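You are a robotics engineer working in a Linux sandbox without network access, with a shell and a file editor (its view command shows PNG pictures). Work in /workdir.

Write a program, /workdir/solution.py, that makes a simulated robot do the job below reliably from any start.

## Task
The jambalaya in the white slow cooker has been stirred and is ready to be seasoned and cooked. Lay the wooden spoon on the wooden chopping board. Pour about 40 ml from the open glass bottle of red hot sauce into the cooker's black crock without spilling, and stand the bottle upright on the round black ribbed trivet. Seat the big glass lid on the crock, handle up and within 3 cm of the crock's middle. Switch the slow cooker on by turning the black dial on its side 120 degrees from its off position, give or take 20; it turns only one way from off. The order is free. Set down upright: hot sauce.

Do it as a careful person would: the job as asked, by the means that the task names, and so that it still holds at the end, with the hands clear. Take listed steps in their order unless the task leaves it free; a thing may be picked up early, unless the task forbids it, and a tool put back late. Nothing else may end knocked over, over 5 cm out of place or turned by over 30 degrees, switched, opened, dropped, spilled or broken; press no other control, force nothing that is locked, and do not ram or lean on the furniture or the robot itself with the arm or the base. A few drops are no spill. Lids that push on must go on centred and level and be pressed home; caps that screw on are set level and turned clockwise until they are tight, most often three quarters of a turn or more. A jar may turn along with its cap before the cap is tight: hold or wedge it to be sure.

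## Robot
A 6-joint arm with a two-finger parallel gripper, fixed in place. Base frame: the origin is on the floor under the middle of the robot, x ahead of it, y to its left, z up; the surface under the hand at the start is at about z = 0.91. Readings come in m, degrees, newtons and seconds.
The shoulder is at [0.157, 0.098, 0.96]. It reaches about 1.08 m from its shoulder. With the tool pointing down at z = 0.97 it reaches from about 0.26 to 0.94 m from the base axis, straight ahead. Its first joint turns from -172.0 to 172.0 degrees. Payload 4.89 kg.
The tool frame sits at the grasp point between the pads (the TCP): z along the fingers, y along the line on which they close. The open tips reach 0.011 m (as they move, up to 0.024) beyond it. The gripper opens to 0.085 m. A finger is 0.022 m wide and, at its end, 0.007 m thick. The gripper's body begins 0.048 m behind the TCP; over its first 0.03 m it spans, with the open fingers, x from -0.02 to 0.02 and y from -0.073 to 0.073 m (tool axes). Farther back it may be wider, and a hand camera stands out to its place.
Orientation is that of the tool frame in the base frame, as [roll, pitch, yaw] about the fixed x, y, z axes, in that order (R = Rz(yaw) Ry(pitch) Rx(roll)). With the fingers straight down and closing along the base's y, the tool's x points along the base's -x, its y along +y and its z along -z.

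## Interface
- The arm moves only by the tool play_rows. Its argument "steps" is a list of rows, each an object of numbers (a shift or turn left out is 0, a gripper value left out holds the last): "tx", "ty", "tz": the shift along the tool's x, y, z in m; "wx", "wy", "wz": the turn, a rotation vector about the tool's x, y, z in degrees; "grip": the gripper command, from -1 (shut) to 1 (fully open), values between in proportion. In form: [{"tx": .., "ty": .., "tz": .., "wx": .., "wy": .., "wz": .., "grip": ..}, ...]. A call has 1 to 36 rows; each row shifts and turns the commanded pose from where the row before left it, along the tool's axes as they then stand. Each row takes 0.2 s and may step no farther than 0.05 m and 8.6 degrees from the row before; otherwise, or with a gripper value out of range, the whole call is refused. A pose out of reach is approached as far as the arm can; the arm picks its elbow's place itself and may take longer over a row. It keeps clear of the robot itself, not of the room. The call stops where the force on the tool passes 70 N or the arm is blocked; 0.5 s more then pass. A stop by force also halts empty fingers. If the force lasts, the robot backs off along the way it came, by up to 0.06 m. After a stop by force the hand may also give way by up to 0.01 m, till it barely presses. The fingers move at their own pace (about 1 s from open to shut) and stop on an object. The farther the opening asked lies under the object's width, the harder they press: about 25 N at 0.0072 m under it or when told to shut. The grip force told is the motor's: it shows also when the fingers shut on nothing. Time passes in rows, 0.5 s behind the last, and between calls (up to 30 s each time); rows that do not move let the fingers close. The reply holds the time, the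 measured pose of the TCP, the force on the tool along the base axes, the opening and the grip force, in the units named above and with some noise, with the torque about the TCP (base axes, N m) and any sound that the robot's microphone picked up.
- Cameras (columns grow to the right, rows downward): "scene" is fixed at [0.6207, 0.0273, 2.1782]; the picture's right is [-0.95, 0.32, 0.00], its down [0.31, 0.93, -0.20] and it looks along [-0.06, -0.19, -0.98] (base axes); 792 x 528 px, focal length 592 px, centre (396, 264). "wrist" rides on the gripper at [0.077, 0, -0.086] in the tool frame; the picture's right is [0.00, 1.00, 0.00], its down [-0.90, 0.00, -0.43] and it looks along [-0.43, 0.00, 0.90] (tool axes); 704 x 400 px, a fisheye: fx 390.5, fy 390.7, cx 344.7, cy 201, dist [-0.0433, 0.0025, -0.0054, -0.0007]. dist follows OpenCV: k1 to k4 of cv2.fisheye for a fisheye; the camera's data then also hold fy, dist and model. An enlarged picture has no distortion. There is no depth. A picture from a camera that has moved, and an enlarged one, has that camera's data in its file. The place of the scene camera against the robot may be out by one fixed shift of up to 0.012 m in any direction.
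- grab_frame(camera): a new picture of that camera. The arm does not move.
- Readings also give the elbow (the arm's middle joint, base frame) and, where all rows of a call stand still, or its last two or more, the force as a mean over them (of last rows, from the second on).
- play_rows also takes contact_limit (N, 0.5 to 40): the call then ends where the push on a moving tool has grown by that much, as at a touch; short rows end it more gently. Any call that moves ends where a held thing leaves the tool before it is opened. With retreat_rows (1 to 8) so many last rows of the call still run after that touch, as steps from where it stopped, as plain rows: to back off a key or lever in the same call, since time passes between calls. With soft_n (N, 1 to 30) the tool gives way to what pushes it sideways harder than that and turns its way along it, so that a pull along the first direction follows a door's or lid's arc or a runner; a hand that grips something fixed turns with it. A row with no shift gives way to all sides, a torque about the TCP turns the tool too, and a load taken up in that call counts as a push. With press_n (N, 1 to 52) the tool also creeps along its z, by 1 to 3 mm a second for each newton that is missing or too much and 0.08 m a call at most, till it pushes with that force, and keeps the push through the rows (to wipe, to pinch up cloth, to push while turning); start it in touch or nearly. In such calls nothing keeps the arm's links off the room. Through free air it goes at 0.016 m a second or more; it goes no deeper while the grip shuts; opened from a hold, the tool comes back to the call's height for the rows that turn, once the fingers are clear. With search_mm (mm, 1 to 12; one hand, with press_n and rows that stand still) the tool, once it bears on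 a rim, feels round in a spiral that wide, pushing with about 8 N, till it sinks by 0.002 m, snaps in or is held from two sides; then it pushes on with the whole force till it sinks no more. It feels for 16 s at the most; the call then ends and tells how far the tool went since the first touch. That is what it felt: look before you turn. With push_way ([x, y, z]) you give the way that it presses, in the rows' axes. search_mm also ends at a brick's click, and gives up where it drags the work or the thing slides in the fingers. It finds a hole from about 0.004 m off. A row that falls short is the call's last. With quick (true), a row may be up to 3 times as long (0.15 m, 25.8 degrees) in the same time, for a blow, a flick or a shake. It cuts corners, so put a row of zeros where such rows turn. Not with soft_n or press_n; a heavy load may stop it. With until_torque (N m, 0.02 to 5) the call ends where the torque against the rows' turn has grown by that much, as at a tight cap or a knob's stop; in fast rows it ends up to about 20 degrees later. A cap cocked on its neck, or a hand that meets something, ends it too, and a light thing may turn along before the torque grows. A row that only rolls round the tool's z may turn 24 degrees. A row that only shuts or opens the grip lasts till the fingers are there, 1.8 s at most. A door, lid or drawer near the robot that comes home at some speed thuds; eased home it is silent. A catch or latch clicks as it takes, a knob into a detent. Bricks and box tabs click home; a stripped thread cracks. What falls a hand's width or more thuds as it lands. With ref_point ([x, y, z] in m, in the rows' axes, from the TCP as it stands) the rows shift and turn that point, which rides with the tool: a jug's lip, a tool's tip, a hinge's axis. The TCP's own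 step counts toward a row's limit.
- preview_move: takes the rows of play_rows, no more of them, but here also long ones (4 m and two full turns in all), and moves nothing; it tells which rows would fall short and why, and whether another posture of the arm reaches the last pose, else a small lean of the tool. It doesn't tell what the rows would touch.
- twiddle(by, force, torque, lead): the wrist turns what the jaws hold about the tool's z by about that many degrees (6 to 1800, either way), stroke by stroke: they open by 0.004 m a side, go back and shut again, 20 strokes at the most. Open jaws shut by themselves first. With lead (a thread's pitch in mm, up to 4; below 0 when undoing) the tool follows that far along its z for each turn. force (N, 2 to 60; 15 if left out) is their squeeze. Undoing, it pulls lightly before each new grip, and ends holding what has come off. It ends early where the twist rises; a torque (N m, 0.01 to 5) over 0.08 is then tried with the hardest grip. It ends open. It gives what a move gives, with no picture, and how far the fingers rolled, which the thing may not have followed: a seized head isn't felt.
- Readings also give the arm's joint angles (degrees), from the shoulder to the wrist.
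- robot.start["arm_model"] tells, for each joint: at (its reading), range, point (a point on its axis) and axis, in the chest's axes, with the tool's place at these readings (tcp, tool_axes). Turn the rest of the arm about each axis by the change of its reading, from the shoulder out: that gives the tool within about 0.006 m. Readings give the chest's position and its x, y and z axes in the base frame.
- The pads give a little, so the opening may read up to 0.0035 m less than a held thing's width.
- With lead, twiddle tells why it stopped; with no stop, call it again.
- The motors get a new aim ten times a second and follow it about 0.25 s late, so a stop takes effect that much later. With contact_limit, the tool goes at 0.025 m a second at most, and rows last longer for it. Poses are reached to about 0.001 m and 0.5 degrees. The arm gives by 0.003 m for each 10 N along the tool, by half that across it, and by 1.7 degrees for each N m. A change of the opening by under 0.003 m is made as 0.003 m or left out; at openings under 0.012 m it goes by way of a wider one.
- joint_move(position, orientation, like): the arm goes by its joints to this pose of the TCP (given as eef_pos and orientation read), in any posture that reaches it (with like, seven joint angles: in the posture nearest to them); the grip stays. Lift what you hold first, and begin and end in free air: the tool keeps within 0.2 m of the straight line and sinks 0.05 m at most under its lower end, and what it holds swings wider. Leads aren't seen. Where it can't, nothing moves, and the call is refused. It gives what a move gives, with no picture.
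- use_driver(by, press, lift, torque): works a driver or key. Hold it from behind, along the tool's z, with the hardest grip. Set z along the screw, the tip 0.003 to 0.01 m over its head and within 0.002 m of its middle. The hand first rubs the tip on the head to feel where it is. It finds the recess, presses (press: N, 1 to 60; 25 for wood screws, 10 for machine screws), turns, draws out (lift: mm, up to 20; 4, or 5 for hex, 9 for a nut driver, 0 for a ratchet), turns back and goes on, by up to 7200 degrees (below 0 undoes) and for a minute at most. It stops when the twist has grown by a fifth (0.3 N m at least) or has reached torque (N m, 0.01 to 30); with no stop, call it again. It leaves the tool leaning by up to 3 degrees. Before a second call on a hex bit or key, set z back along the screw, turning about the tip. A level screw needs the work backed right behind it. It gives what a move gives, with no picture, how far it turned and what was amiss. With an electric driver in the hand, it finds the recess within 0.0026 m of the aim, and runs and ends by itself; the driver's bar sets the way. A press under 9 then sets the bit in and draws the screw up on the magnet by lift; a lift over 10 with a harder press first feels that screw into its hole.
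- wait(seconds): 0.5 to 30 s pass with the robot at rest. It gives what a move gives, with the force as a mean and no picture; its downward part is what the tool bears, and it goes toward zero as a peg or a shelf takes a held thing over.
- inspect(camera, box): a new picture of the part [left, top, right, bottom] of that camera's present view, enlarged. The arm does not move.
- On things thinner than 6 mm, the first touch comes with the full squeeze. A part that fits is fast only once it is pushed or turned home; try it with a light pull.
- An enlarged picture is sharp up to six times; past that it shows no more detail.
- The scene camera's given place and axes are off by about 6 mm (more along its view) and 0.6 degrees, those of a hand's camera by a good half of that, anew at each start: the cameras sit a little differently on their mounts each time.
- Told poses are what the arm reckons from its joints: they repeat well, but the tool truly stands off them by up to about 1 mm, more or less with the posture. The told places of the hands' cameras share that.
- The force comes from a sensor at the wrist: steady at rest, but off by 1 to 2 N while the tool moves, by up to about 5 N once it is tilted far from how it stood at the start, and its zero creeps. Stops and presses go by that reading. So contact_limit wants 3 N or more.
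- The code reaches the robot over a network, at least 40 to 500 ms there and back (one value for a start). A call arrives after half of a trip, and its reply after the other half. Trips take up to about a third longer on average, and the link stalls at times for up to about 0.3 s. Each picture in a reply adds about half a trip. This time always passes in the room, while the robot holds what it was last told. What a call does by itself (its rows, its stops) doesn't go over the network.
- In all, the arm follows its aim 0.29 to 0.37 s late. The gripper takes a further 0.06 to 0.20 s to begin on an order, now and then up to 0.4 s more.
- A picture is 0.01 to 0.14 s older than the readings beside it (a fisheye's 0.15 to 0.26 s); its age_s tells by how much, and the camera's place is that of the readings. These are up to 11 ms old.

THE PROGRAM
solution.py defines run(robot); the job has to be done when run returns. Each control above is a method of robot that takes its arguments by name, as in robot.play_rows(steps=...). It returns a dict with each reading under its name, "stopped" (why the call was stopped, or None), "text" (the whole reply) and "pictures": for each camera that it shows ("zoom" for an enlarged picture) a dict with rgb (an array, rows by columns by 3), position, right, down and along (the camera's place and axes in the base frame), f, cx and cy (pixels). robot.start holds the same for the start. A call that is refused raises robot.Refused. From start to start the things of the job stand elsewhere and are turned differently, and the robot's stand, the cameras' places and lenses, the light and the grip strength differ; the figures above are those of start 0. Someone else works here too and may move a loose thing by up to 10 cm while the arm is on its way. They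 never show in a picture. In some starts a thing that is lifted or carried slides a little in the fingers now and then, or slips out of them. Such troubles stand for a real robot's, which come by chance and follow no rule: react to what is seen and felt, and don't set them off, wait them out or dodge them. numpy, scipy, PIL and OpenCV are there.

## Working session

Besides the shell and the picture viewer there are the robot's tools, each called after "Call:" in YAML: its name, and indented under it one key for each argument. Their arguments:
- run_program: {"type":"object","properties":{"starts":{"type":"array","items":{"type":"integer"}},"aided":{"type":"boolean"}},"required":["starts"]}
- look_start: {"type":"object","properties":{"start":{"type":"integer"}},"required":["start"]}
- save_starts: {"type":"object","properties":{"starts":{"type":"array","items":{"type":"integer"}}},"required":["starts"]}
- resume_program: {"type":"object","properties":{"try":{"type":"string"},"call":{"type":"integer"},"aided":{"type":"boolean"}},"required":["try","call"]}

Start 0 reads:
time_s: 0.0
eef_pos: [0.3697, -0.1168, 1.3069]
orientation: [-180.0, 0.1, -180.0]
ft_force: [0.0, 0.0, 0.0]
moment: [0.0, 0.0, 0.0]
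opening: 0.0851
gripper_force: 0.0
joint angles: [-44.5, -19.5, 0.0, 80.8, 61.4, 90.0, -44.6]
elbow: [-0.0362, 0.104, 1.361]
chest position: [-0.0, 0.0, 0.9601]
chest axes: [[1.0, 0.0, 0.0], [0.0, 1.0, 0.0], [0.0, 0.0, 1.0]]
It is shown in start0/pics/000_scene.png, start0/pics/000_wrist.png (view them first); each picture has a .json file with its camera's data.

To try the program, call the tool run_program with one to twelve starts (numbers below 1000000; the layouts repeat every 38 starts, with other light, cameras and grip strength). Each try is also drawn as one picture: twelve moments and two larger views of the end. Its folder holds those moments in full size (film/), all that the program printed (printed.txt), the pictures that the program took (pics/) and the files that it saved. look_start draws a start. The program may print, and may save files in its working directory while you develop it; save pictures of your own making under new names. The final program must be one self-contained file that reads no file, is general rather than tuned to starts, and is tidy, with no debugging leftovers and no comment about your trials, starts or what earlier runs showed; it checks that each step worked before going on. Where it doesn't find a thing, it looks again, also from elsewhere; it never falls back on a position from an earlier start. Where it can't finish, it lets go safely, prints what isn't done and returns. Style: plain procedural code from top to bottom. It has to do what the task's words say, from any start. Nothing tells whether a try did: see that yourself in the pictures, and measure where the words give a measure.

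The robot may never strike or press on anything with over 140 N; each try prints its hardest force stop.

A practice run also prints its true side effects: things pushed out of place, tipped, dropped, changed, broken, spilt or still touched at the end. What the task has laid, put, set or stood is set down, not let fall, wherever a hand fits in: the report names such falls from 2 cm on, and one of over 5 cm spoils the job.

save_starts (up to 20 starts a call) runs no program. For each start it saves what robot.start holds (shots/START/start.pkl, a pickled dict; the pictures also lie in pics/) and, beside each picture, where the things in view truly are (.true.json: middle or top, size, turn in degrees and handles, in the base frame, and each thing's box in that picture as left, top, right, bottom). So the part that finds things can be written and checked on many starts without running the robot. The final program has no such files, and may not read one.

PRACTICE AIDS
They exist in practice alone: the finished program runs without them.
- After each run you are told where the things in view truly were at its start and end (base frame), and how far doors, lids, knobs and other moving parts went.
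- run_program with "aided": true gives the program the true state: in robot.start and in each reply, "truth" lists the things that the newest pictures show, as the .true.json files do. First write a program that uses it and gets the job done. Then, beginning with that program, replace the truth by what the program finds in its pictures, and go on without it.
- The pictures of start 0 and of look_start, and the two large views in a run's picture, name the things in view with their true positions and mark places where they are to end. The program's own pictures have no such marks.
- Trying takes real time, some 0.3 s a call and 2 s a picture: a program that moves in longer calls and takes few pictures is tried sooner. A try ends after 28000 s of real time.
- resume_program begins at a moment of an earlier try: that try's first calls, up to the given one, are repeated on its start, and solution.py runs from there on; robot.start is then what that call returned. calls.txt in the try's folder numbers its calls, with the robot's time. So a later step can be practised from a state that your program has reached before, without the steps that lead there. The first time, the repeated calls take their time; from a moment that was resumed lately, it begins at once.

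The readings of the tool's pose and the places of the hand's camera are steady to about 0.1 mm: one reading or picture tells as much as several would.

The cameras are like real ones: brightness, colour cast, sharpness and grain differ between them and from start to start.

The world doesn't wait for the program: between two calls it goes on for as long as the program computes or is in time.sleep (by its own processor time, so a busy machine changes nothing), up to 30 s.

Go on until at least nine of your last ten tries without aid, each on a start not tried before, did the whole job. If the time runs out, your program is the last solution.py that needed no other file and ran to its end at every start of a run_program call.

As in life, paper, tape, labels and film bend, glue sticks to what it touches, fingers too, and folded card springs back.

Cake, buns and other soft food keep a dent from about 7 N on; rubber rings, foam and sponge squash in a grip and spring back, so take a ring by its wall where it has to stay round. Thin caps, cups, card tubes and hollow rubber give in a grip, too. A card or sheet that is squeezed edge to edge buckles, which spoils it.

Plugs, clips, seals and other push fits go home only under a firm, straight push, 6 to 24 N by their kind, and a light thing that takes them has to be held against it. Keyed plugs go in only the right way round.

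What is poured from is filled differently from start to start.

```bash
cd /workdir; ls -laR . | head -50; cat start0/pics/*.json; nproc; python3 -V; python3 -c "import numpy, scipy, cv2, PIL; print(numpy.__version__, scipy.__version__, cv2.__version__, PIL.__version__)"; pip list 2>/dev/null
```

```text
.:
total 16
drwxr-xr-x  4 agent agent 4096 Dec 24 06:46 .
drwxr-xr-x 22 root  root  4096 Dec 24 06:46 ..
drwxr-xr-x  2 agent agent 4096 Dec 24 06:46 pics
drwxr-xr-x  3 agent agent 4096 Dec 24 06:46 start0

./pics:
total 8
drwxr-xr-x 2 agent agent 4096 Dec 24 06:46 .
drwxr-xr-x 4 agent agent 4096 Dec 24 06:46 ..

./start0:
total 12
drwxr-xr-x 3 agent agent 4096 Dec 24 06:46 .
drwxr-xr-x 4 agent agent 4096 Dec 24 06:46 ..
drwxr-xr-x 2 agent agent 4096 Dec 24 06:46 pics

./start0/pics:
total 944
drwxr-xr-x 2 agent agent   4096 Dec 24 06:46 .
drwxr-xr-x 3 agent agent   4096 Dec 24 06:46 ..
-rw-r--r-- 1 agent agent    196 Jan  1  1970 000_scene.json
-rw-r--r-- 1 agent agent 566085 Jan  1  1970 000_scene.png
-rw-r--r-- 1 agent agent    274 Jan  1  1970 000_wrist.json
-rw-r--r-- 1 agent agent 380462 Jan  1  1970 000_wrist.png
{"position": [0.6207, 0.0273, 2.1782], "right": [-0.9486, 0.3165, 0.0], "down": [0.3103, 0.93, -0.1969], "along": [-0.0623, -0.1868, -0.9804], "f": 591.5, "cx": 396.0, "cy": 264.0, "age_s": 0.024}{"position": [0.2923, -0.1161, 1.3933], "right": [-0.0021, 1.0, 0.0004], "down": [0.9022, 0.0017, 0.4314], "along": [0.4314, 0.0012, -0.9022], "f": 390.5, "cx": 344.7, "cy": 201.0, "fy": 390.7, "dist": [-0.0433, 0.0025, -0.0054, -0.0007], "model": "fisheye", "age_s": 0.208}2
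Python 3.13.15
2.3.5 1.16.1 4.12.0 12.3.0
```

View /workdir/start0/pics/000_scene.png

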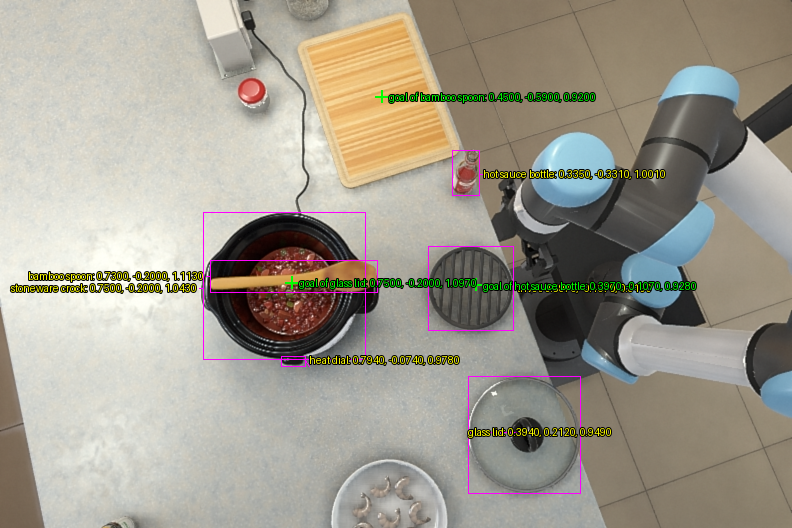

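View /workdir/start0/pics/000_wrist.png

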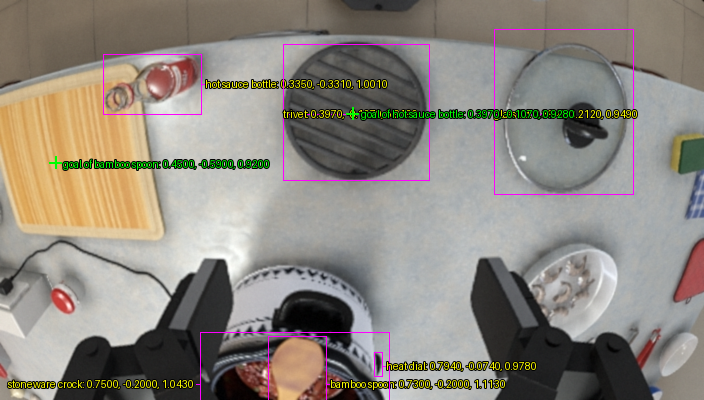

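Call:
save_starts:
  starts: [0,1,2,3,4,5,6,7,8,9,10,11,12,13,14,15,16,17,18,19]

```text
shots/0: start.pkl, pics/000_scene.true.json, pics/000_wrist.true.json
shots/1: start.pkl, pics/000_scene.true.json, pics/000_wrist.true.json
shots/2: start.pkl, pics/000_scene.true.json, pics/000_wrist.true.json
shots/3: start.pkl, pics/000_scene.true.json, pics/000_wrist.true.json
shots/4: start.pkl, pics/000_scene.true.json, pics/000_wrist.true.json
shots/5: start.pkl, pics/000_scene.true.json, pics/000_wrist.true.json
shots/6: start.pkl, pics/000_scene.true.json, pics/000_wrist.true.json
shots/7: start.pkl, pics/000_scene.true.json, pics/000_wrist.true.json
shots/8: start.pkl, pics/000_scene.true.json, pics/000_wrist.true.json
shots/9: start.pkl, pics/000_scene.true.json, pics/000_wrist.true.json
shots/10: start.pkl, pics/000_scene.true.json, pics/000_wrist.true.json
shots/11: start.pkl, pics/000_scene.true.json, pics/000_wrist.true.json
shots/12: start.pkl, pics/000_scene.true.json, pics/000_wrist.true.json
shots/13: start.pkl, pics/000_scene.true.json, pics/000_wrist.true.json
shots/14: start.pkl, pics/000_scene.true.json, pics/000_wrist.true.json
shots/15: start.pkl, pics/000_scene.true.json, pics/000_wrist.true.json
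shots/16: start.pkl, pics/000_scene.true.json, pics/000_wrist.true.json
shots/17: start.pkl, pics/000_scene.true.json, pics/000_wrist.true.json
shots/18: start.pkl, pics/000_scene.true.json, pics/000_wrist.true.json
shots/19: start.pkl, pics/000_scene.true.json, pics/000_wrist.true.json
```

```bash
cd /workdir; ls -R shots/0; cat shots/0/pics/000_scene.true.json; echo; python3 -c "
import pickle
s=pickle.load(open('shots/0/start.pkl','rb'))
for k,v in s.items():
    if k=='pictures':
        for c,p in v.items(): print(c,{a:(b if a!='rgb' else b.shape) for a,b in p.items()})
    else: print(k,repr(v))
"
```

```text
shots/0:
pics
start.pkl

shots/0/pics:
000_scene.json
000_scene.png
000_scene.true.json
000_wrist.json
000_wrist.png
000_wrist.true.json
{"time_s": 0.0, "things": [{"name": "bamboo spoon", "centre": [0.73, -0.2, 1.113], "size": [0.3, 0.058, 0.007], "yaw": 165.0, "tilt": 0, "foot_top_z": [1.11, 1.117], "handles": [[0.802, -0.219, 1.113]], "box": [210, 260, 377, 292]}, {"name": "chopping board", "top": [0.45, -0.59, 0.92], "size": [0.32, 0.22], "yaw": -93.0}, {"name": "hot sauce bottle", "centre": [0.335, -0.331, 1.001], "size": [0.046, 0.046, 0.183], "yaw": 172.0, "tilt": 0, "foot_top_z": [0.91, 1.093], "box": [452, 150, 479, 195]}, {"name": "stoneware crock", "centre": [0.75, -0.2, 1.043], "size": [0.295, 0.272, 0.134], "yaw": 161.0, "tilt": 0, "foot_top_z": [0.976, 1.11], "handles": [[0.618, -0.154, 1.103], [0.882, -0.246, 1.103]], "box": [203, 212, 365, 359]}, {"name": "trivet", "top": [0.397, -0.107, 0.928], "size": [0.122, 0.122], "yaw": 66.0}, {"name": "glass lid", "centre": [0.394, 0.212, 0.949], "size": [0.23, 0.23, 0.078], "yaw": 87.0, "tilt": 0, "foot_top_z": [0.91, 0.988], "handles": [[0.394, 0.212, 0.98]], "box": [468, 376, 580, 493]}, {"name": "crock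 rim", "top": [0.75, -0.2, 1.097], "size": [0.024, 0.024], "yaw": -90.0}, {"name": "heat dial", "centre": [0.794, -0.074, 0.978], "handles": [[0.795, -0.07, 0.978]], "moves": "turns", "axis": [-0.33, -0.95, 0.0], "pivot": [0.791, -0.081, 0.978], "now": 0.0, "shut_open": [0.0, 180.0], "box": [281, 356, 305, 366]}, {"name": "trivet", "centre": [0.397, -0.107, 0.919], "size": [0.18, 0.18, 0.018], "yaw": 66.0, "tilt": 0, "foot_top_z": [0.91, 0.928], "box": [428, 246, 513, 330]}]}
stopped None
text 'time_s: 0.0\neef_pos: [0.3697, -0.1168, 1.3069]\norientation: [-180.0, 0.1, -180.0]\nft_force: [0.0, 0.0, 0.0]\nmoment: [0.0, 0.0, 0.0]\nopening: 0.0851\ngripper_force: 0.0\njoint angles: [-44.5, -19.5, 0.0, 80.8, 61.4, 90.0, -44.6]\nelbow: [-0.0362, 0.104, 1.361]\nchest position: [-0.0, 0.0, 0.9601]\nchest axes: [[1.0, 0.0, 0.0], [0.0, 1.0, 0.0], [0.0, 0.0, 1.0]]'
time_s 0.0
eef_pos [0.3697, -0.1168, 1.3069]
orientation [-180.0, 0.1, -180.0]
ft_force [0.0, 0.0, 0.0]
moment [0.0, 0.0, 0.0]
opening 0.0851
gripper_force 0.0
joint angles [-44.5, -19.5, 0.0, 80.8, 61.4, 90.0, -44.6]
elbow [-0.0362, 0.104, 1.361]
chest position [-0.0, 0.0, 0.9601]
chest axes [[1.0, 0.0, 0.0], [0.0, 1.0, 0.0], [0.0, 0.0, 1.0]]
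scene {'position': array([0.6207, 0.0273, 2.1782]), 'right': array([-0.9486,  0.3165,  0.    ]), 'down': array([ 0.3103,  0.93  , -0.1969]), 'along': array([-0.0623, -0.1868, -0.9804]), 'f': 591.5, 'cx': 396.0, 'cy': 264.0, 'age_s': 0.024, 'rgb': (528, 792, 3)}
wrist {'position': array([ 0.2923, -0.1161,  1.3933]), 'right': array([-2.1e-03,  1.0e+00,  4.0e-04]), 'down': array([0.9022, 0.0017, 0.4314]), 'along': array([ 0.4314,  0.0012, -0.9022]), 'f': 390.5, 'cx': 344.7, 'cy': 201.0, 'fy': 390.7, 'dist': array([-0.0433,  0.0025, -0.0054, -0.0007]), 'model': 'fisheye', 'age_s': 0.208, 'rgb': (400, 704, 3)}
arm_model {'at': [-44.52, -19.46, 0.0, 80.78, 61.39, 89.99, -44.55], 'range': [[-170.0, 170.0], [-95.0, 112.0], [0.0, 0.0], [2.0, 164.0], [-66.0, 273.0], [-170.0, 170.0], [-175.0, 175.0]], 'point': [[0.06, 0.0, 0.0], [0.1568, 0.0984, 0.0], [0.1568, 0.0984, 0.0], [-0.036, 0.1043, 0.4007], [0.2092, -0.1369, 0.5889], [0.2982, -0.0463, 0.5889], [0.3696, -0.1165, 0.489]], 'axis': [[0.0, 0.0, 1.0], [0.7012, 0.713, 0.0], [0.0, 0.0, 0.0], [0.7012, 0.713, 0.0], [-0.7012, -0.713, 0.0], [-0.713, 0.7012, -0.0012], [0.001, -0.0008, -1.0]], 'slides': [False, False, False, False, False, False, False], 'tcp': [0.3697, -0.1166, 0.3469], 'tool_axes': [[-1.0, -0.0005, -0.001], [-0.0005, 1.0, -0.0008], [0.001, -0.0008, -1.0]]}
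```

Call:
save_starts:
  starts: [20,21,22,23,24,25,26,27,28,29,30,31,32,33,34,35,36,37,38,39]

```text
shots/20: start.pkl, pics/000_scene.true.json, pics/000_wrist.true.json
shots/21: start.pkl, pics/000_scene.true.json, pics/000_wrist.true.json
shots/22: start.pkl, pics/000_scene.true.json, pics/000_wrist.true.json
shots/23: start.pkl, pics/000_scene.true.json, pics/000_wrist.true.json
shots/24: start.pkl, pics/000_scene.true.json, pics/000_wrist.true.json
shots/25: start.pkl, pics/000_scene.true.json, pics/000_wrist.true.json
shots/26: start.pkl, pics/000_scene.true.json, pics/000_wrist.true.json
shots/27: start.pkl, pics/000_scene.true.json, pics/000_wrist.true.json
shots/28: start.pkl, pics/000_scene.true.json, pics/000_wrist.true.json
shots/29: start.pkl, pics/000_scene.true.json, pics/000_wrist.true.json
shots/30: start.pkl, pics/000_scene.true.json, pics/000_wrist.true.json
shots/31: start.pkl, pics/000_scene.true.json, pics/000_wrist.true.json
shots/32: start.pkl, pics/000_scene.true.json, pics/000_wrist.true.json
shots/33: start.pkl, pics/000_scene.true.json, pics/000_wrist.true.json
shots/34: start.pkl, pics/000_scene.true.json, pics/000_wrist.true.json
shots/35: start.pkl, pics/000_scene.true.json, pics/000_wrist.true.json
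shots/36: start.pkl, pics/000_scene.true.json, pics/000_wrist.true.json
shots/37: start.pkl, pics/000_scene.true.json, pics/000_wrist.true.json
shots/38: start.pkl, pics/000_scene.true.json, pics/000_wrist.true.json
shots/39: start.pkl, pics/000_scene.true.json, pics/000_wrist.true.json
```

```bash
cd /workdir; mkdir -p dev view; cat > dev/sheet.py <<'E'
import pickle,sys,numpy as np,cv2
def sheet(starts,cam,out,cols=3,scale=0.75):
    ims=[]
    for s in starts:
        d=pickle.load(open(f'shots/{s}/start.pkl','rb'))
        im=cv2.cvtColor(d['pictures'][cam]['rgb'],cv2.COLOR_RGB2BGR)
        im=cv2.resize(im,None,fx=scale,fy=scale,interpolation=cv2.INTER_AREA)
        cv2.putText(im,str(s),(5,25),0,0.9,(0,255,255),2)
        ims.append(im)
    while len(ims)%cols: ims.append(ims[0]*0)
    cv2.imwrite(out,np.vstack([np.hstack(ims[i:i+cols]) for i in range(0,len(ims),cols)]))
if __name__=='__main__':
    for k in range(0,40,10):
        sheet(range(k,min(k+10,40)),'scene',f'view/scene{k}.png',3,0.8)
        sheet(range(k,min(k+10,40)),'wrist',f'view/wrist{k}.png',3,0.8)
E
sleep 5; python3 dev/sheet.py; ls shots
```

```text
0
1
10
11
12
13
14
15
16
17
18
19
2
20
21
22
23
24
25
26
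27
28
29
3
30
31
32
33
34
35
36
37
38
39
4
5
6
7
8
9
```

View /workdir/view/scene0.png

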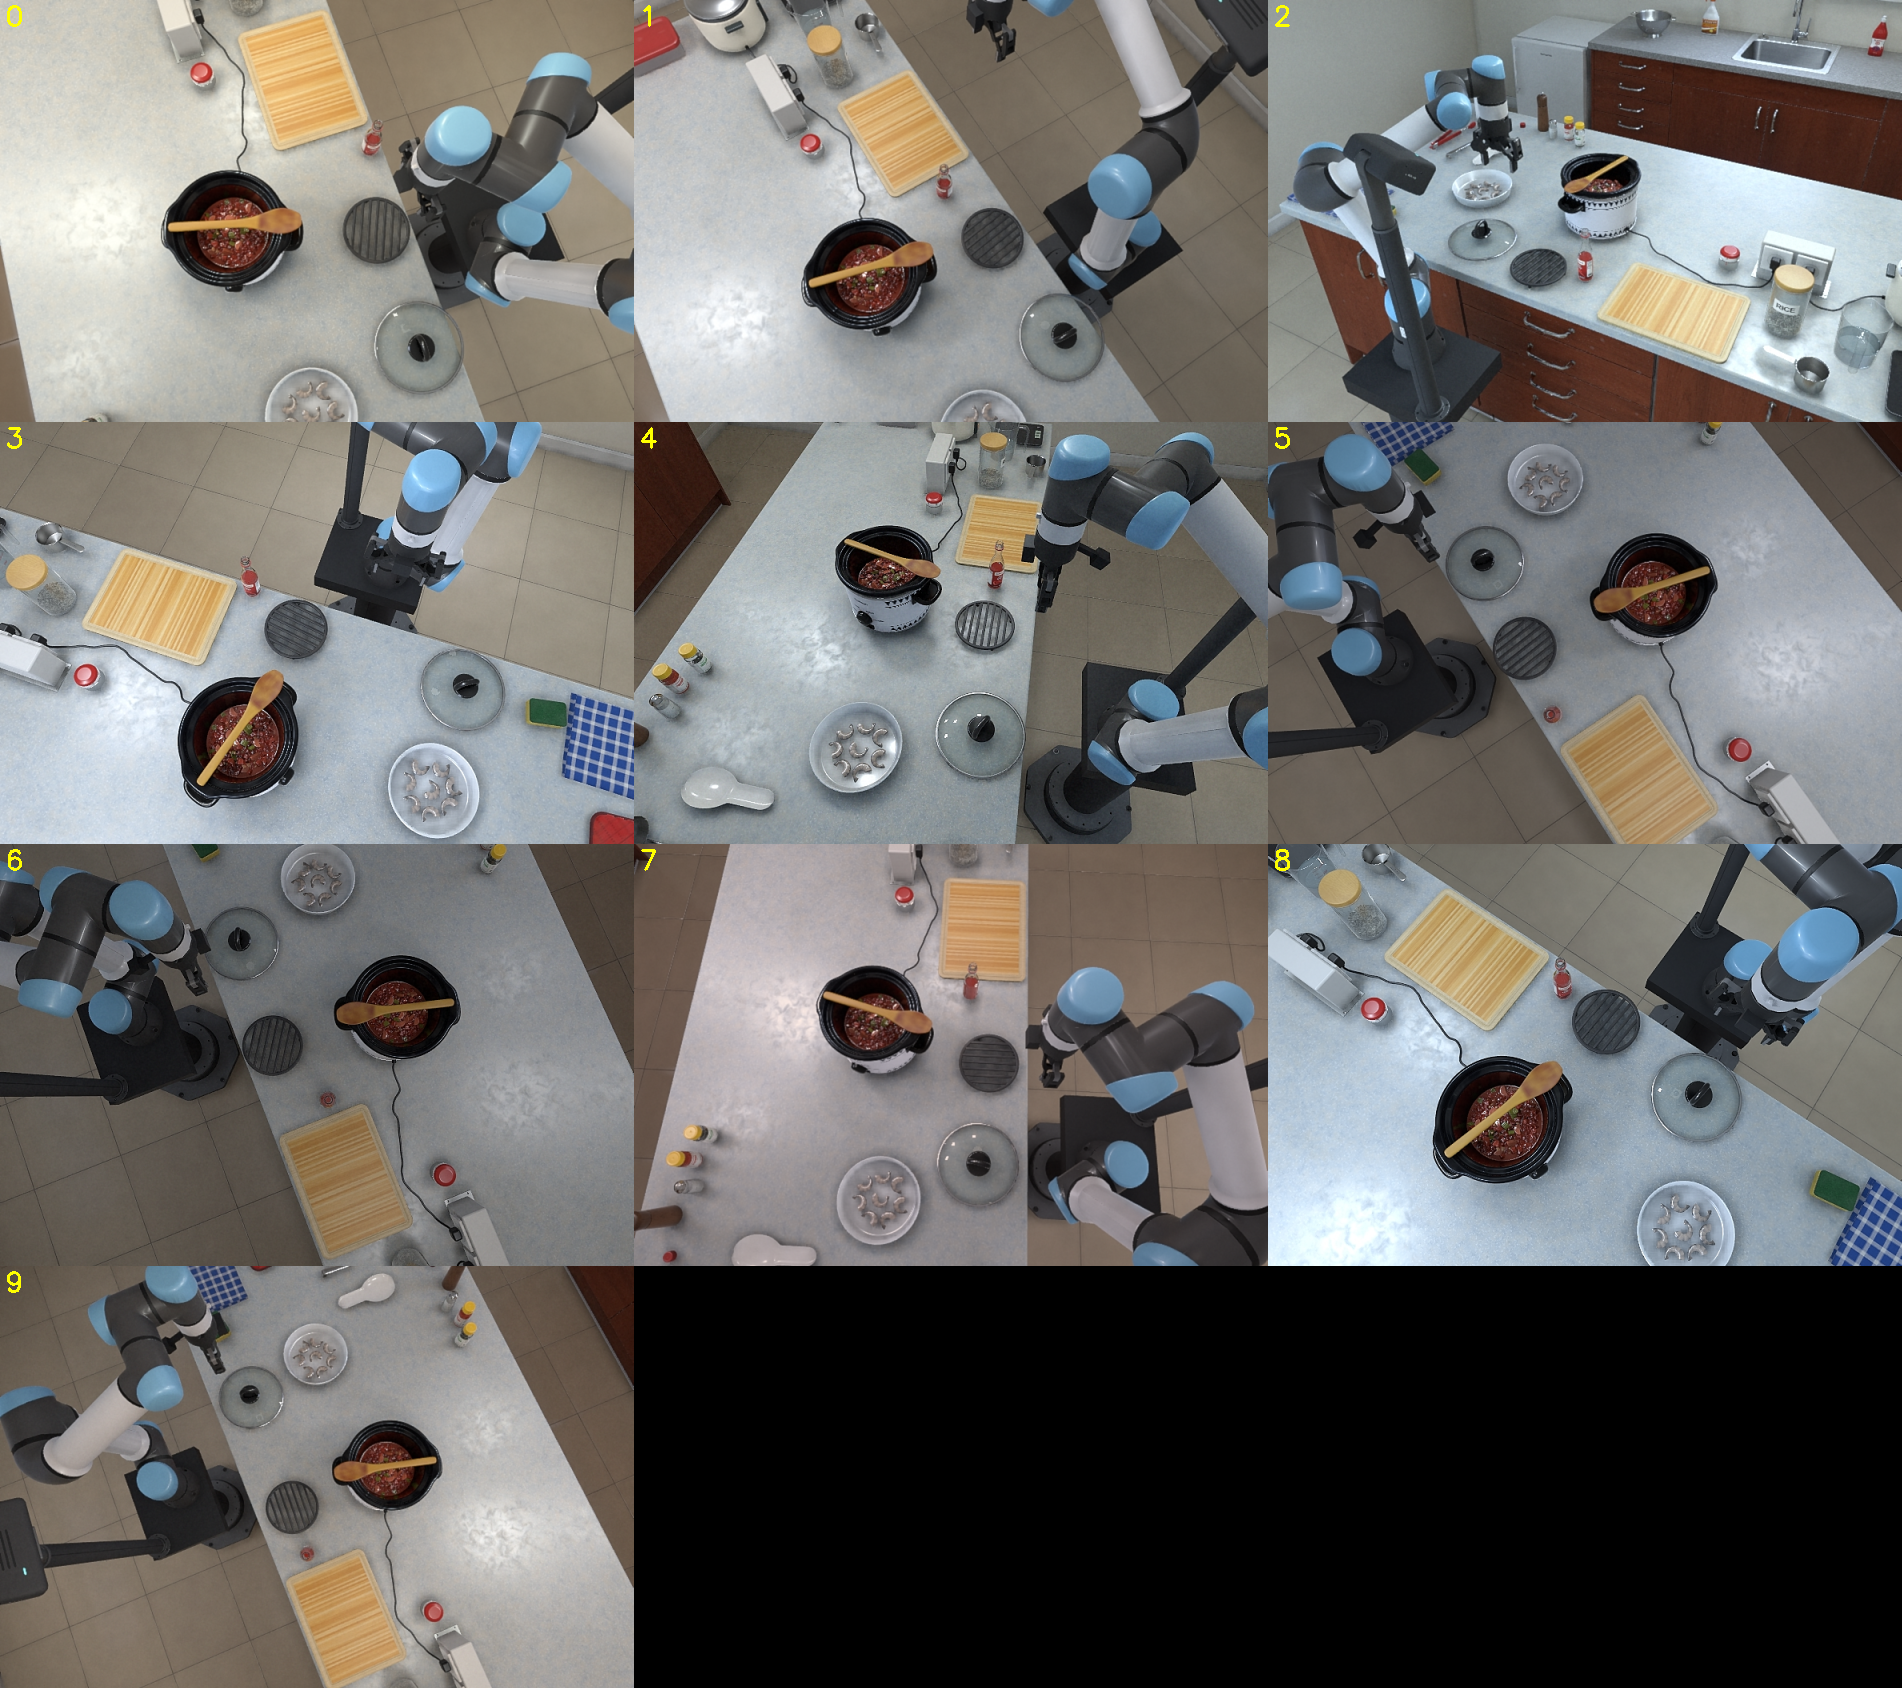

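View /workdir/view/scene10.png

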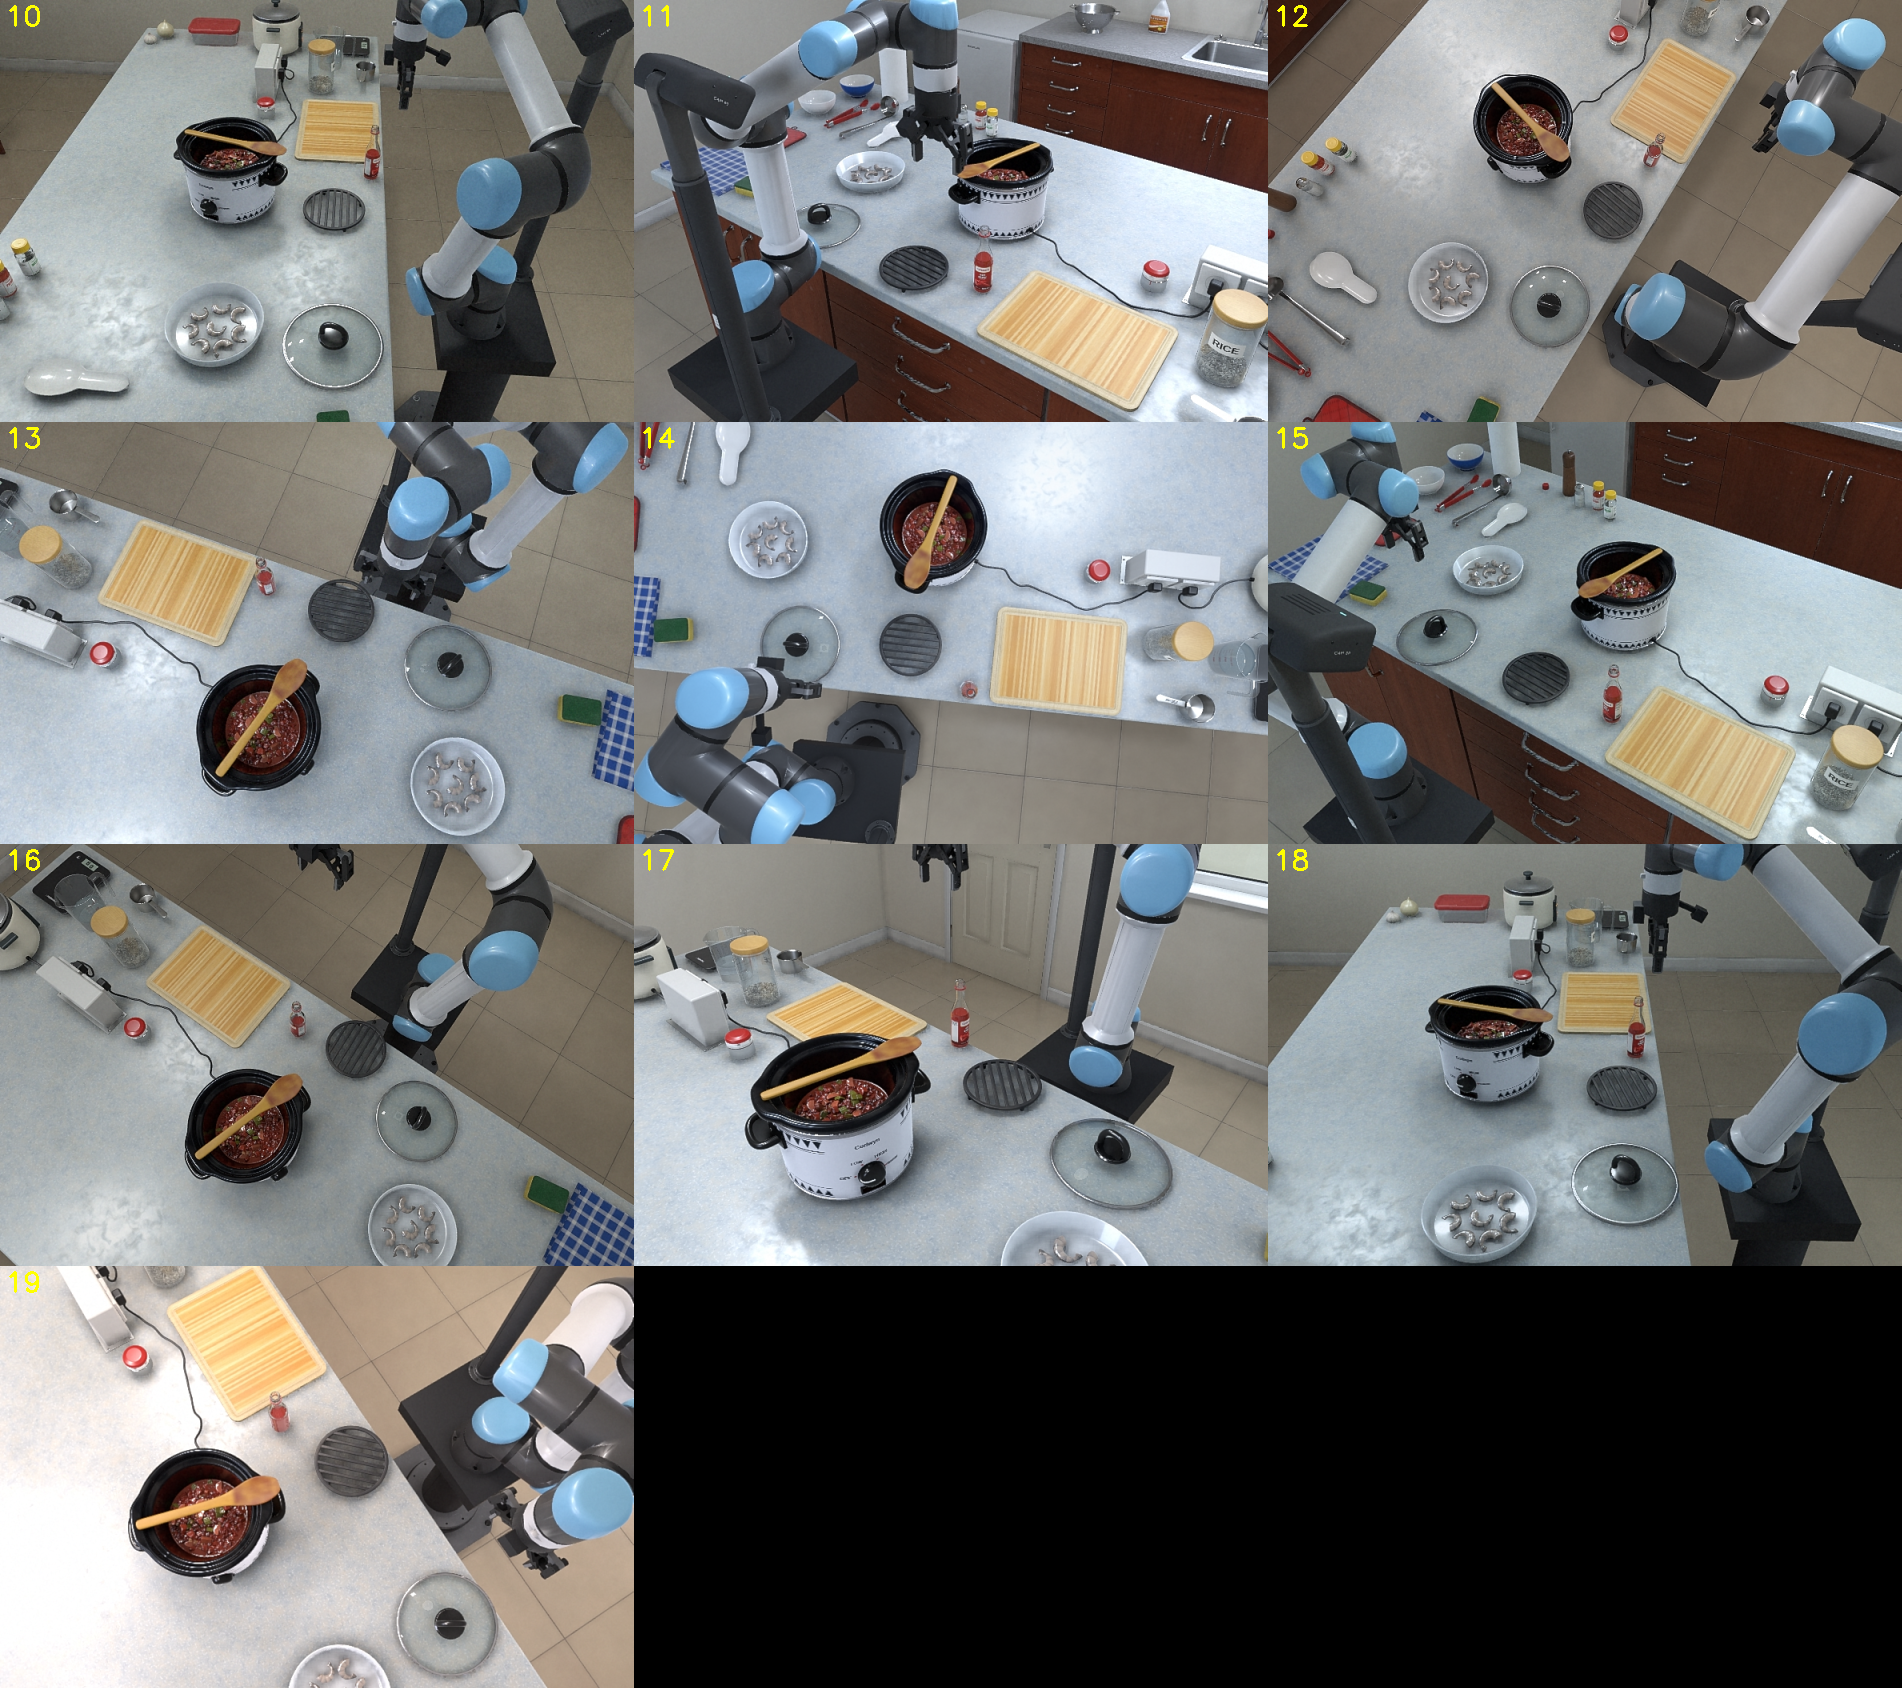

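```bash
cd /workdir; cat > dev/tab.py <<'E'
import json,pickle,numpy as np
for s in range(40):
    T=json.load(open(f'shots/{s}/pics/000_scene.true.json'))['things']
    W=json.load(open(f'shots/{s}/pics/000_wrist.true.json'))['things']
    d=pickle.load(open(f'shots/{s}/start.pkl','rb'))
    D={}
    for t in W+T: D[t['name']]=t
    def c(n):
        if n not in D: return '   none   '
        t=D[n]; p=t.get('centre',t.get('top')); return '%.2f,%5.2f'%tuple(p[:2])+('/%4d'%t['yaw'] if 'yaw' in t and n not in('hot sauce bottle','trivet') else '')
    di=D.get('heat dial')
    print(s,'cr',c('stoneware crock'),'sp',c('bamboo spoon'),'bd',c('chopping board'),'bo',c('hot sauce bottle'),'tr',c('trivet'),'lid',c('glass lid'),'dial',di and (di['centre'],round(np.degrees(np.arctan2(-di['axis'][1],-di['axis'][0])))),'z',D['trivet']['foot_top_z'][0],'cam',d['pictures']['scene']['position'].round(2),d['pictures']['scene']['f'], len(T))
E
python3 dev/tab.py
```

```text
0 cr 0.75,-0.20/ 161 sp 0.73,-0.20/ 165 bd 0.45,-0.59/ -93 bo 0.34,-0.33 tr 0.40,-0.11 lid 0.39, 0.21/  87 dial ([0.794, -0.074, 0.978], 71) z 0.91 cam [0.62 0.03 2.18] 591.5 9Traceback (most recent call last):
  File "/workdir/dev/tab.py", line 12, in <module>
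    print(s,'cr',c('stoneware crock'),'sp',c('bamboo spoon'),'bd',c('chopping board'),'bo',c('hot sauce bottle'),'tr',c('trivet'),'lid',c('glass lid'),'dial',di and (di['centre'],round(np.degrees(np.arctan2(-di['axis'][1],-di['axis'][0])))),'z',D['trivet']['foot_top_z'][0],'cam',d['pictures']['scene']['position'].round(2),d['pictures']['scene']['f'], len(T))
                                                                                                                                                                                                                                                     ~~~~~~~~~~~^^^^^^^^^^^^^^
KeyError: 'foot_top_z'
```

```bash
cd /workdir; cat > dev/tab.py <<'E'
import json,pickle,numpy as np
for s in range(40):
    T=json.load(open(f'shots/{s}/pics/000_scene.true.json'))['things']
    W=json.load(open(f'shots/{s}/pics/000_wrist.true.json'))['things']
    d=pickle.load(open(f'shots/{s}/start.pkl','rb'))
    D={}
    for t in W+T: D[t['name']]=t
    def c(n):
        if n not in D: return '   none   '
        t=D[n]; p=t.get('centre',t.get('top')); return '%.2f,%5.2f'%tuple(p[:2])+('/%4d'%t['yaw'] if 'yaw' in t and n not in('hot sauce bottle','trivet') else '')
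    di=D.get('heat dial')
    print('%2d'%s,'cr',c('stoneware crock'),'sp',c('bamboo spoon'),'bd',c('chopping board'),'bo',c('hot sauce bottle'),'tr',c('trivet'),'lid',c('glass lid'),'di',di and (round(np.degrees(np.arctan2(-di['axis'][1],-di['axis'][0])))),'z',D['glass lid']['foot_top_z'][0],'sh',d['arm_model']['point'][0],d['chest position'][2],'eef',np.round(d['eef_pos'],2))
print({json.dumps((t['name'],t.get('size'))) for s in range(40) for t in json.load(open(f'shots/{s}/pics/000_scene.true.json'))['things']})
for s in range(40):
    d=pickle.load(open(f'shots/{s}/start.pkl','rb'))
    if s<12: print(d['orientation'],d['joint angles'],d['pictures']['scene']['position'].round(2),d['pictures']['scene']['f'],d['pictures']['wrist']['f'],d['pictures']['wrist']['rgb'].shape,d['pictures']['wrist'].get('model'))
E
python3 dev/tab.py
```

```text
 0 cr 0.75,-0.20/ 161 sp 0.73,-0.20/ 165 bd 0.45,-0.59/ -93 bo 0.34,-0.33 tr 0.40,-0.11 lid 0.39, 0.21/  87 di 71 z 0.91 sh [0.06, 0.0, 0.0] 0.9601 eef [ 0.37 -0.12  1.31]
 1 cr 0.75,-0.25/ 161 sp 0.73,-0.25/ 165 bd 0.45,-0.64/ -93 bo 0.45,-0.39 tr 0.40,-0.20 lid 0.39, 0.13/ 176 di 71 z 0.91 sh [0.06, 0.0, 0.0] 0.96 eef [ 0.26 -0.5   1.35]
 2 cr 0.75,-0.25/ 161 sp 0.73,-0.25/ 165 bd 0.45,-0.64/ -93 bo 0.46,-0.34 tr 0.42,-0.20 lid 0.47, 0.06/   0 di 71 z 0.91 sh [0.06, 0.0, 0.0] 0.9602 eef [ 0.37 -0.13  1.31]
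 3 cr 0.75,-0.20/ 161 sp 0.73,-0.20/ 165 bd 0.45,-0.59/ -93 bo 0.32,-0.35 tr 0.40,-0.19 lid 0.42, 0.30/ -60 di 71 z 0.91 sh [0.06, 0.0, 0.0] 0.9599 eef [0.39 0.03 1.36]
 4 cr 0.80,-0.25/ 161 sp 0.78,-0.25/ 165 bd 0.50,-0.64/ -93 bo 0.49,-0.39 tr 0.50,-0.21 lid 0.46, 0.12/  62 di 71 z 0.91 sh [0.06, 0.0, 0.0] 0.9601 eef [ 0.39 -0.04  1.31]
 5 cr 0.80,-0.30/ 161 sp 0.78,-0.30/ 165 bd 0.50,-0.69/ -93 bo 0.40,-0.42 tr 0.43,-0.22 lid 0.47, 0.06/ 169 di 71 z 0.91 sh [0.06, 0.0, 0.0] 0.9601 eef [0.39 0.02 1.31]
 6 cr 0.80,-0.30/ 161 sp 0.78,-0.30/ 165 bd 0.50,-0.69/ -93 bo 0.54,-0.45 tr 0.45,-0.25 lid 0.47, 0.08/  69 di 71 z 0.91 sh [0.06, 0.0, 0.0] 0.96 eef [ 0.38 -0.09  1.33]
 7 cr 0.75,-0.35/ 161 sp 0.73,-0.35/ 165 bd 0.45,-0.74/ -93 bo 0.48,-0.50 tr 0.42,-0.28 lid 0.44, 0.02/ 168 di 71 z 0.91 sh [0.06, 0.0, 0.0] 0.9601 eef [ 0.34 -0.18  1.35]
 8 cr 0.75,-0.25/ 161 sp 0.73,-0.25/ 165 bd 0.45,-0.64/ -93 bo 0.38,-0.36 tr 0.38,-0.22 lid 0.41, 0.08/  -8 di 71 z 0.91 sh [0.06, 0.0, 0.0] 0.9602 eef [0.39 0.04 1.34]
 9 cr 0.75,-0.25/ 161 sp 0.73,-0.25/ 165 bd 0.45,-0.64/ -93 bo 0.42,-0.40 tr 0.43,-0.24 lid 0.44, 0.18/ 165 di None z 0.91 sh [0.06, 0.0, 0.0] 0.9601 eef [0.41 0.15 1.34]
10 cr 0.75,-0.30/ 161 sp 0.73,-0.30/ 165 bd 0.45,-0.69/ -93 bo 0.34,-0.44 tr 0.45,-0.26 lid 0.43, 0.20/ 163 di 71 z 0.91 sh [0.06, 0.0, 0.0] 0.96 eef [ 0.3  -0.25  1.31]
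11 cr 0.75,-0.25/ 161 sp 0.73,-0.25/ 165 bd 0.45,-0.64/ -93 bo 0.46,-0.38 tr 0.41,-0.20 lid 0.41, 0.15/ -24 di None z 0.91 sh [0.06, 0.0, 0.0] 0.9602 eef [ 0.27 -0.39  1.35]
12 cr 0.75,-0.25/ 161 sp 0.73,-0.25/ 165 bd 0.45,-0.64/ -93 bo 0.41,-0.41 tr 0.42,-0.21 lid 0.43, 0.13/  15 di 71 z 0.91 sh [0.06, 0.0, 0.0] 0.96 eef [ 0.21 -0.42  1.33]
13 cr 0.75,-0.25/ 161 sp 0.73,-0.25/ 165 bd 0.45,-0.64/ -93 bo 0.38,-0.40 tr 0.38,-0.19 lid 0.42, 0.13/ 153 di 71 z 0.91 sh [0.06, 0.0, 0.0] 0.96 eef [ 0.43 -0.09  1.31]
14 cr 0.80,-0.25/ 161 sp 0.78,-0.25/ 165 bd 0.50,-0.64/ -93 bo 0.39,-0.39 tr 0.50,-0.21 lid 0.47, 0.11/  91 di 71 z 0.91 sh [0.06, 0.0, 0.0] 0.9601 eef [ 0.39 -0.02  1.33]
15 cr 0.80,-0.20/ 161 sp 0.78,-0.20/ 165 bd 0.50,-0.59/ -93 bo 0.48,-0.35 tr 0.48,-0.12 lid 0.46, 0.22/  -9 di 71 z 0.91 sh [0.06, 0.0, 0.0] 0.9599 eef [0.36 0.13 1.31]
16 cr 0.75,-0.15/ 161 sp 0.73,-0.15/ 165 bd 0.45,-0.54/ -93 bo 0.43,-0.24 tr 0.38,-0.07 lid 0.45, 0.19/   8 di 71 z 0.91 sh [0.06, 0.0, 0.0] 0.9599 eef [ 0.25 -0.3   1.37]
17 cr 0.75,-0.20/ 161 sp 0.73,-0.20/ 165 bd 0.45,-0.59/ -93 bo 0.32,-0.29 tr 0.39,-0.10 lid 0.43, 0.19/  84 di 71 z 0.91 sh [0.06, 0.0, 0.0] 0.96 eef [ 0.3  -0.37  1.31]
18 cr 0.75,-0.25/ 161 sp 0.73,-0.25/ 165 bd 0.45,-0.64/ -93 bo 0.37,-0.35 tr 0.41,-0.19 lid 0.41, 0.12/ -30 di 71 z 0.91 sh [0.06, 0.0, 0.0] 0.9599 eef [ 0.36 -0.15  1.31]
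19 cr 0.75,-0.15/ 161 sp 0.73,-0.15/ 165 bd 0.45,-0.54/ -93 bo 0.49,-0.29 tr 0.39,-0.12 lid 0.41, 0.32/ 149 di 71 z 0.91 sh [0.06, 0.0, 0.0] 0.9599 eef [0.32 0.22 1.33]
20 cr 0.80,-0.25/ 161 sp 0.78,-0.25/ 165 bd 0.50,-0.64/ -93 bo 0.48,-0.38 tr 0.44,-0.10 lid 0.46, 0.24/ -15 di 71 z 0.91 sh [0.06, 0.0, 0.0] 0.9599 eef [ 0.35 -0.17  1.34]
21 cr 0.75,-0.25/ 161 sp 0.73,-0.25/ 165 bd 0.45,-0.64/ -93 bo 0.45,-0.39 tr 0.42,-0.24 lid 0.41, 0.16/ -79 di 71 z 0.91 sh [0.06, 0.0, 0.0] 0.9601 eef [ 0.38 -0.07  1.31]
22 cr 0.67, 0.39/-154 sp 0.66, 0.38/-150 bd 0.73,-0.10/ -48 bo 0.55, 0.07 tr 0.32, 0.24 lid 0.11, 0.47/-179 di 116 z 0.91 sh [0.06, 0.0, 0.0] 0.9601 eef [0.17 0.35 1.36]
23 cr 0.75,-0.25/ 161 sp 0.73,-0.25/ 165 bd 0.45,-0.64/ -93 bo 0.37,-0.39 tr 0.39,-0.19 lid 0.41, 0.09/ -93 di 71 z 0.91 sh [0.06, 0.0, 0.0] 0.9598 eef [0.36 0.14 1.31]
24 cr 0.80,-0.25/ 161 sp 0.78,-0.25/ 165 bd 0.50,-0.64/ -93 bo 0.44,-0.39 tr 0.45,-0.06 lid 0.48, 0.19/ -93 di 71 z 0.91 sh [0.06, 0.0, 0.0] 0.96 eef [0.37 0.12 1.31]
25 cr 0.75,-0.20/ 161 sp 0.73,-0.20/ 165 bd 0.45,-0.59/ -93 bo 0.39,-0.35 tr 0.41,-0.10 lid 0.41, 0.20/ 179 di 71 z 0.91 sh [0.06, 0.0, 0.0] 0.96 eef [0.35 0.17 1.34]
26 cr 0.75,-0.20/ 161 sp 0.73,-0.20/ 165 bd 0.45,-0.59/ -93 bo 0.47,-0.33 tr 0.41,-0.17 lid 0.40, 0.16/ 104 di 71 z 0.91 sh [0.06, 0.0, 0.0] 0.96 eef [ 0.31 -0.36  1.31]
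27 cr 0.75,-0.30/ 161 sp 0.73,-0.30/ 165 bd 0.45,-0.69/ -93 bo 0.43,-0.43 tr 0.41,-0.26 lid 0.42, 0.22/  91 di 71 z 0.91 sh [0.06, 0.0, 0.0] 0.9601 eef [ 0.34 -0.33  1.31]
28 cr 0.75,-0.25/ 161 sp 0.73,-0.25/ 165 bd 0.45,-0.64/ -93 bo 0.34,-0.41 tr 0.39,-0.22 lid 0.47, 0.06/   0 di None z 0.91 sh [0.06, 0.0, 0.0] 0.9601 eef [ 0.29 -0.38  1.35]
29 cr 0.75,-0.20/ 161 sp 0.73,-0.20/ 165 bd 0.45,-0.59/ -93 bo 0.33,-0.32 tr 0.42,-0.06 lid 0.39, 0.19/  88 di 71 z 0.91 sh [0.06, 0.0, 0.0] 0.96 eef [0.37 0.11 1.31]
30 cr 0.75,-0.30/ 161 sp 0.73,-0.30/ 165 bd 0.45,-0.69/ -93 bo 0.36,-0.45 tr 0.45,-0.26 lid 0.39,-0.02/  -1 di 71 z 0.91 sh [0.06, 0.0, 0.0] 0.9599 eef [ 0.2  -0.46  1.36]
31 cr 0.80,-0.30/ 161 sp 0.78,-0.30/ 165 bd 0.50,-0.69/ -93 bo 0.53,-0.45 tr 0.46,-0.24 lid 0.49, 0.08/  82 di 71 z 0.91 sh [0.06, 0.0, 0.0] 0.9601 eef [ 0.29 -0.25  1.34]
32 cr 0.80,-0.30/ 161 sp 0.78,-0.30/ 165 bd 0.50,-0.69/ -93 bo 0.44,-0.39 tr 0.50,-0.26 lid 0.48, 0.02/ -88 di 71 z 0.91 sh [0.06, 0.0, 0.0] 0.9599 eef [ 0.38 -0.09  1.37]
33 cr 0.80,-0.30/ 161 sp 0.78,-0.30/ 165 bd 0.50,-0.69/ -93 bo 0.40,-0.43 tr 0.46,-0.24 lid 0.48, 0.15/-163 di 71 z 0.91 sh [0.06, 0.0, 0.0] 0.9599 eef [ 0.32 -0.22  1.33]
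34 cr 0.75,-0.25/ 161 sp 0.73,-0.25/ 165 bd 0.45,-0.64/ -93 bo 0.47,-0.36 tr 0.40,-0.21 lid 0.42, 0.20/-149 di 71 z 0.91 sh [0.06, 0.0, 0.0] 0.9601 eef [ 0.21 -0.33  1.31]
35 cr 0.75,-0.30/ 161 sp 0.73,-0.30/ 165 bd 0.45,-0.69/ -93 bo 0.45,-0.39 tr 0.37,-0.25 lid 0.44, 0.04/  -9 di 71 z 0.91 sh [0.06, 0.0, 0.0] 0.9601 eef [ 0.3  -0.24  1.31]
36 cr 0.80,-0.20/ 161 sp 0.78,-0.20/ 165 bd 0.50,-0.59/ -93 bo 0.39,-0.32 tr 0.50,-0.16 lid 0.47, 0.13/  86 di 71 z 0.91 sh [0.06, 0.0, 0.0] 0.9599 eef [ 0.24 -0.31  1.39]
37 cr 0.75,-0.20/ 161 sp 0.73,-0.20/ 165 bd 0.45,-0.59/ -93 bo 0.40,-0.34 tr 0.38,-0.11 lid 0.42, 0.17/  80 di 71 z 0.91 sh [0.06, 0.0, 0.0] 0.9599 eef [ 0.34 -0.34  1.31]
38 cr 0.75,-0.20/ 161 sp 0.73,-0.20/ 165 bd 0.45,-0.59/ -93 bo 0.34,-0.33 tr 0.40,-0.11 lid 0.39, 0.21/  87 di 71 z 0.91 sh [0.06, 0.0, 0.0] 0.9601 eef [ 0.36 -0.14  1.31]
39 cr 0.75,-0.25/ 161 sp 0.73,-0.25/ 165 bd 0.45,-0.64/ -93 bo 0.45,-0.39 tr 0.40,-0.20 lid 0.39, 0.13/ 176 di 71 z 0.91 sh [0.06, 0.0, 0.0] 0.9599 eef [ 0.51 -0.19  1.31]
{'["trivet", [0.122, 0.122]]', '["stoneware crock", [0.295, 0.272, 0.134]]', '["bamboo spoon", [0.3, 0.058, 0.007]]', '["slow cooker", [0.349, 0.259, 0.176]]', '["glass lid", [0.23, 0.23, 0.078]]', '["chopping board", [0.32, 0.22]]', '["trivet", [0.18, 0.18, 0.018]]', '["crock rim", [0.024, 0.024]]', '["hot sauce bottle", [0.046, 0.046, 0.183]]', '["heat dial", null]'}
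[-180.0, 0.1, -180.0] [-44.5, -19.5, 0.0, 80.8, 61.4, 90.0, -44.6] [0.62 0.03 2.18] 591.5 390.5 (400, 704, 3) fisheye
[-180.0, 0.1, 179.9] [-82.2, 12.6, 0.0, 43.6, 56.2, 89.9, -82.1] [0.69 0.04 2.16] 557.2 390.5 (400, 704, 3) fisheye
[-180.0, 0.0, 179.9] [-47.1, -19.3, 0.0, 80.7, 61.4, 90.0, -47.0] [-0.74 -0.99  2.1 ] 725.3 390.5 (400, 704, 3) fisheye
[-180.0, 0.0, 180.0] [-18.2, -15.5, 0.0, 68.3, 52.9, 90.0, -18.2] [0.87 0.02 2.19] 602.9 390.5 (400, 704, 3) fisheye
[-180.0, 0.0, -180.0] [-30.2, -19.8, 0.0, 81.0, 61.2, 90.0, -30.3] [0.47 0.5  1.91] 506.5 390.5 (400, 704, 3) fisheye
[179.9, 0.0, 179.9] [-21.2, -19.8, 0.0, 81.1, 61.2, 89.9, -21.1] [ 0.46 -0.45  2.18] 560.3 390.5 (400, 704, 3) fisheye
[-180.0, 0.0, 179.9] [-39.9, -17.9, 0.0, 75.6, 57.8, 90.0, -39.8] [ 0.53 -0.43  2.22] 549.0 390.5 (400, 704, 3) fisheye
[179.9, 0.0, -180.0] [-56.0, -15.5, 0.0, 70.8, 55.2, 90.0, -56.1] [0.51 0.05 2.12] 522.8 390.5 (400, 704, 3) fisheye
[180.0, -0.1, 179.9] [-16.2, -16.9, 0.0, 72.7, 55.6, 90.0, -16.2] [ 0.77 -0.03  2.12] 603.5 390.5 (400, 704, 3) fisheye
[180.0, 0.0, 180.0] [2.7, -11.0, 0.0, 70.3, 59.4, 90.0, 2.6] [ 0.47 -0.35  2.23] 481.0 390.5 (400, 704, 3) fisheye
[180.0, 0.0, -180.0] [-69.3, -17.8, 0.0, 79.8, 62.0, 90.0, -69.3] [0.43 0.94 1.96] 687.4 390.5 (400, 704, 3) fisheye
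[180.0, 0.3, -179.9] [-79.2, -1.7, 0.0, 60.1, 58.4, 89.7, -79.3] [-0.48 -0.97  1.85] 725.3 390.5 (400, 704, 3) fisheye
```

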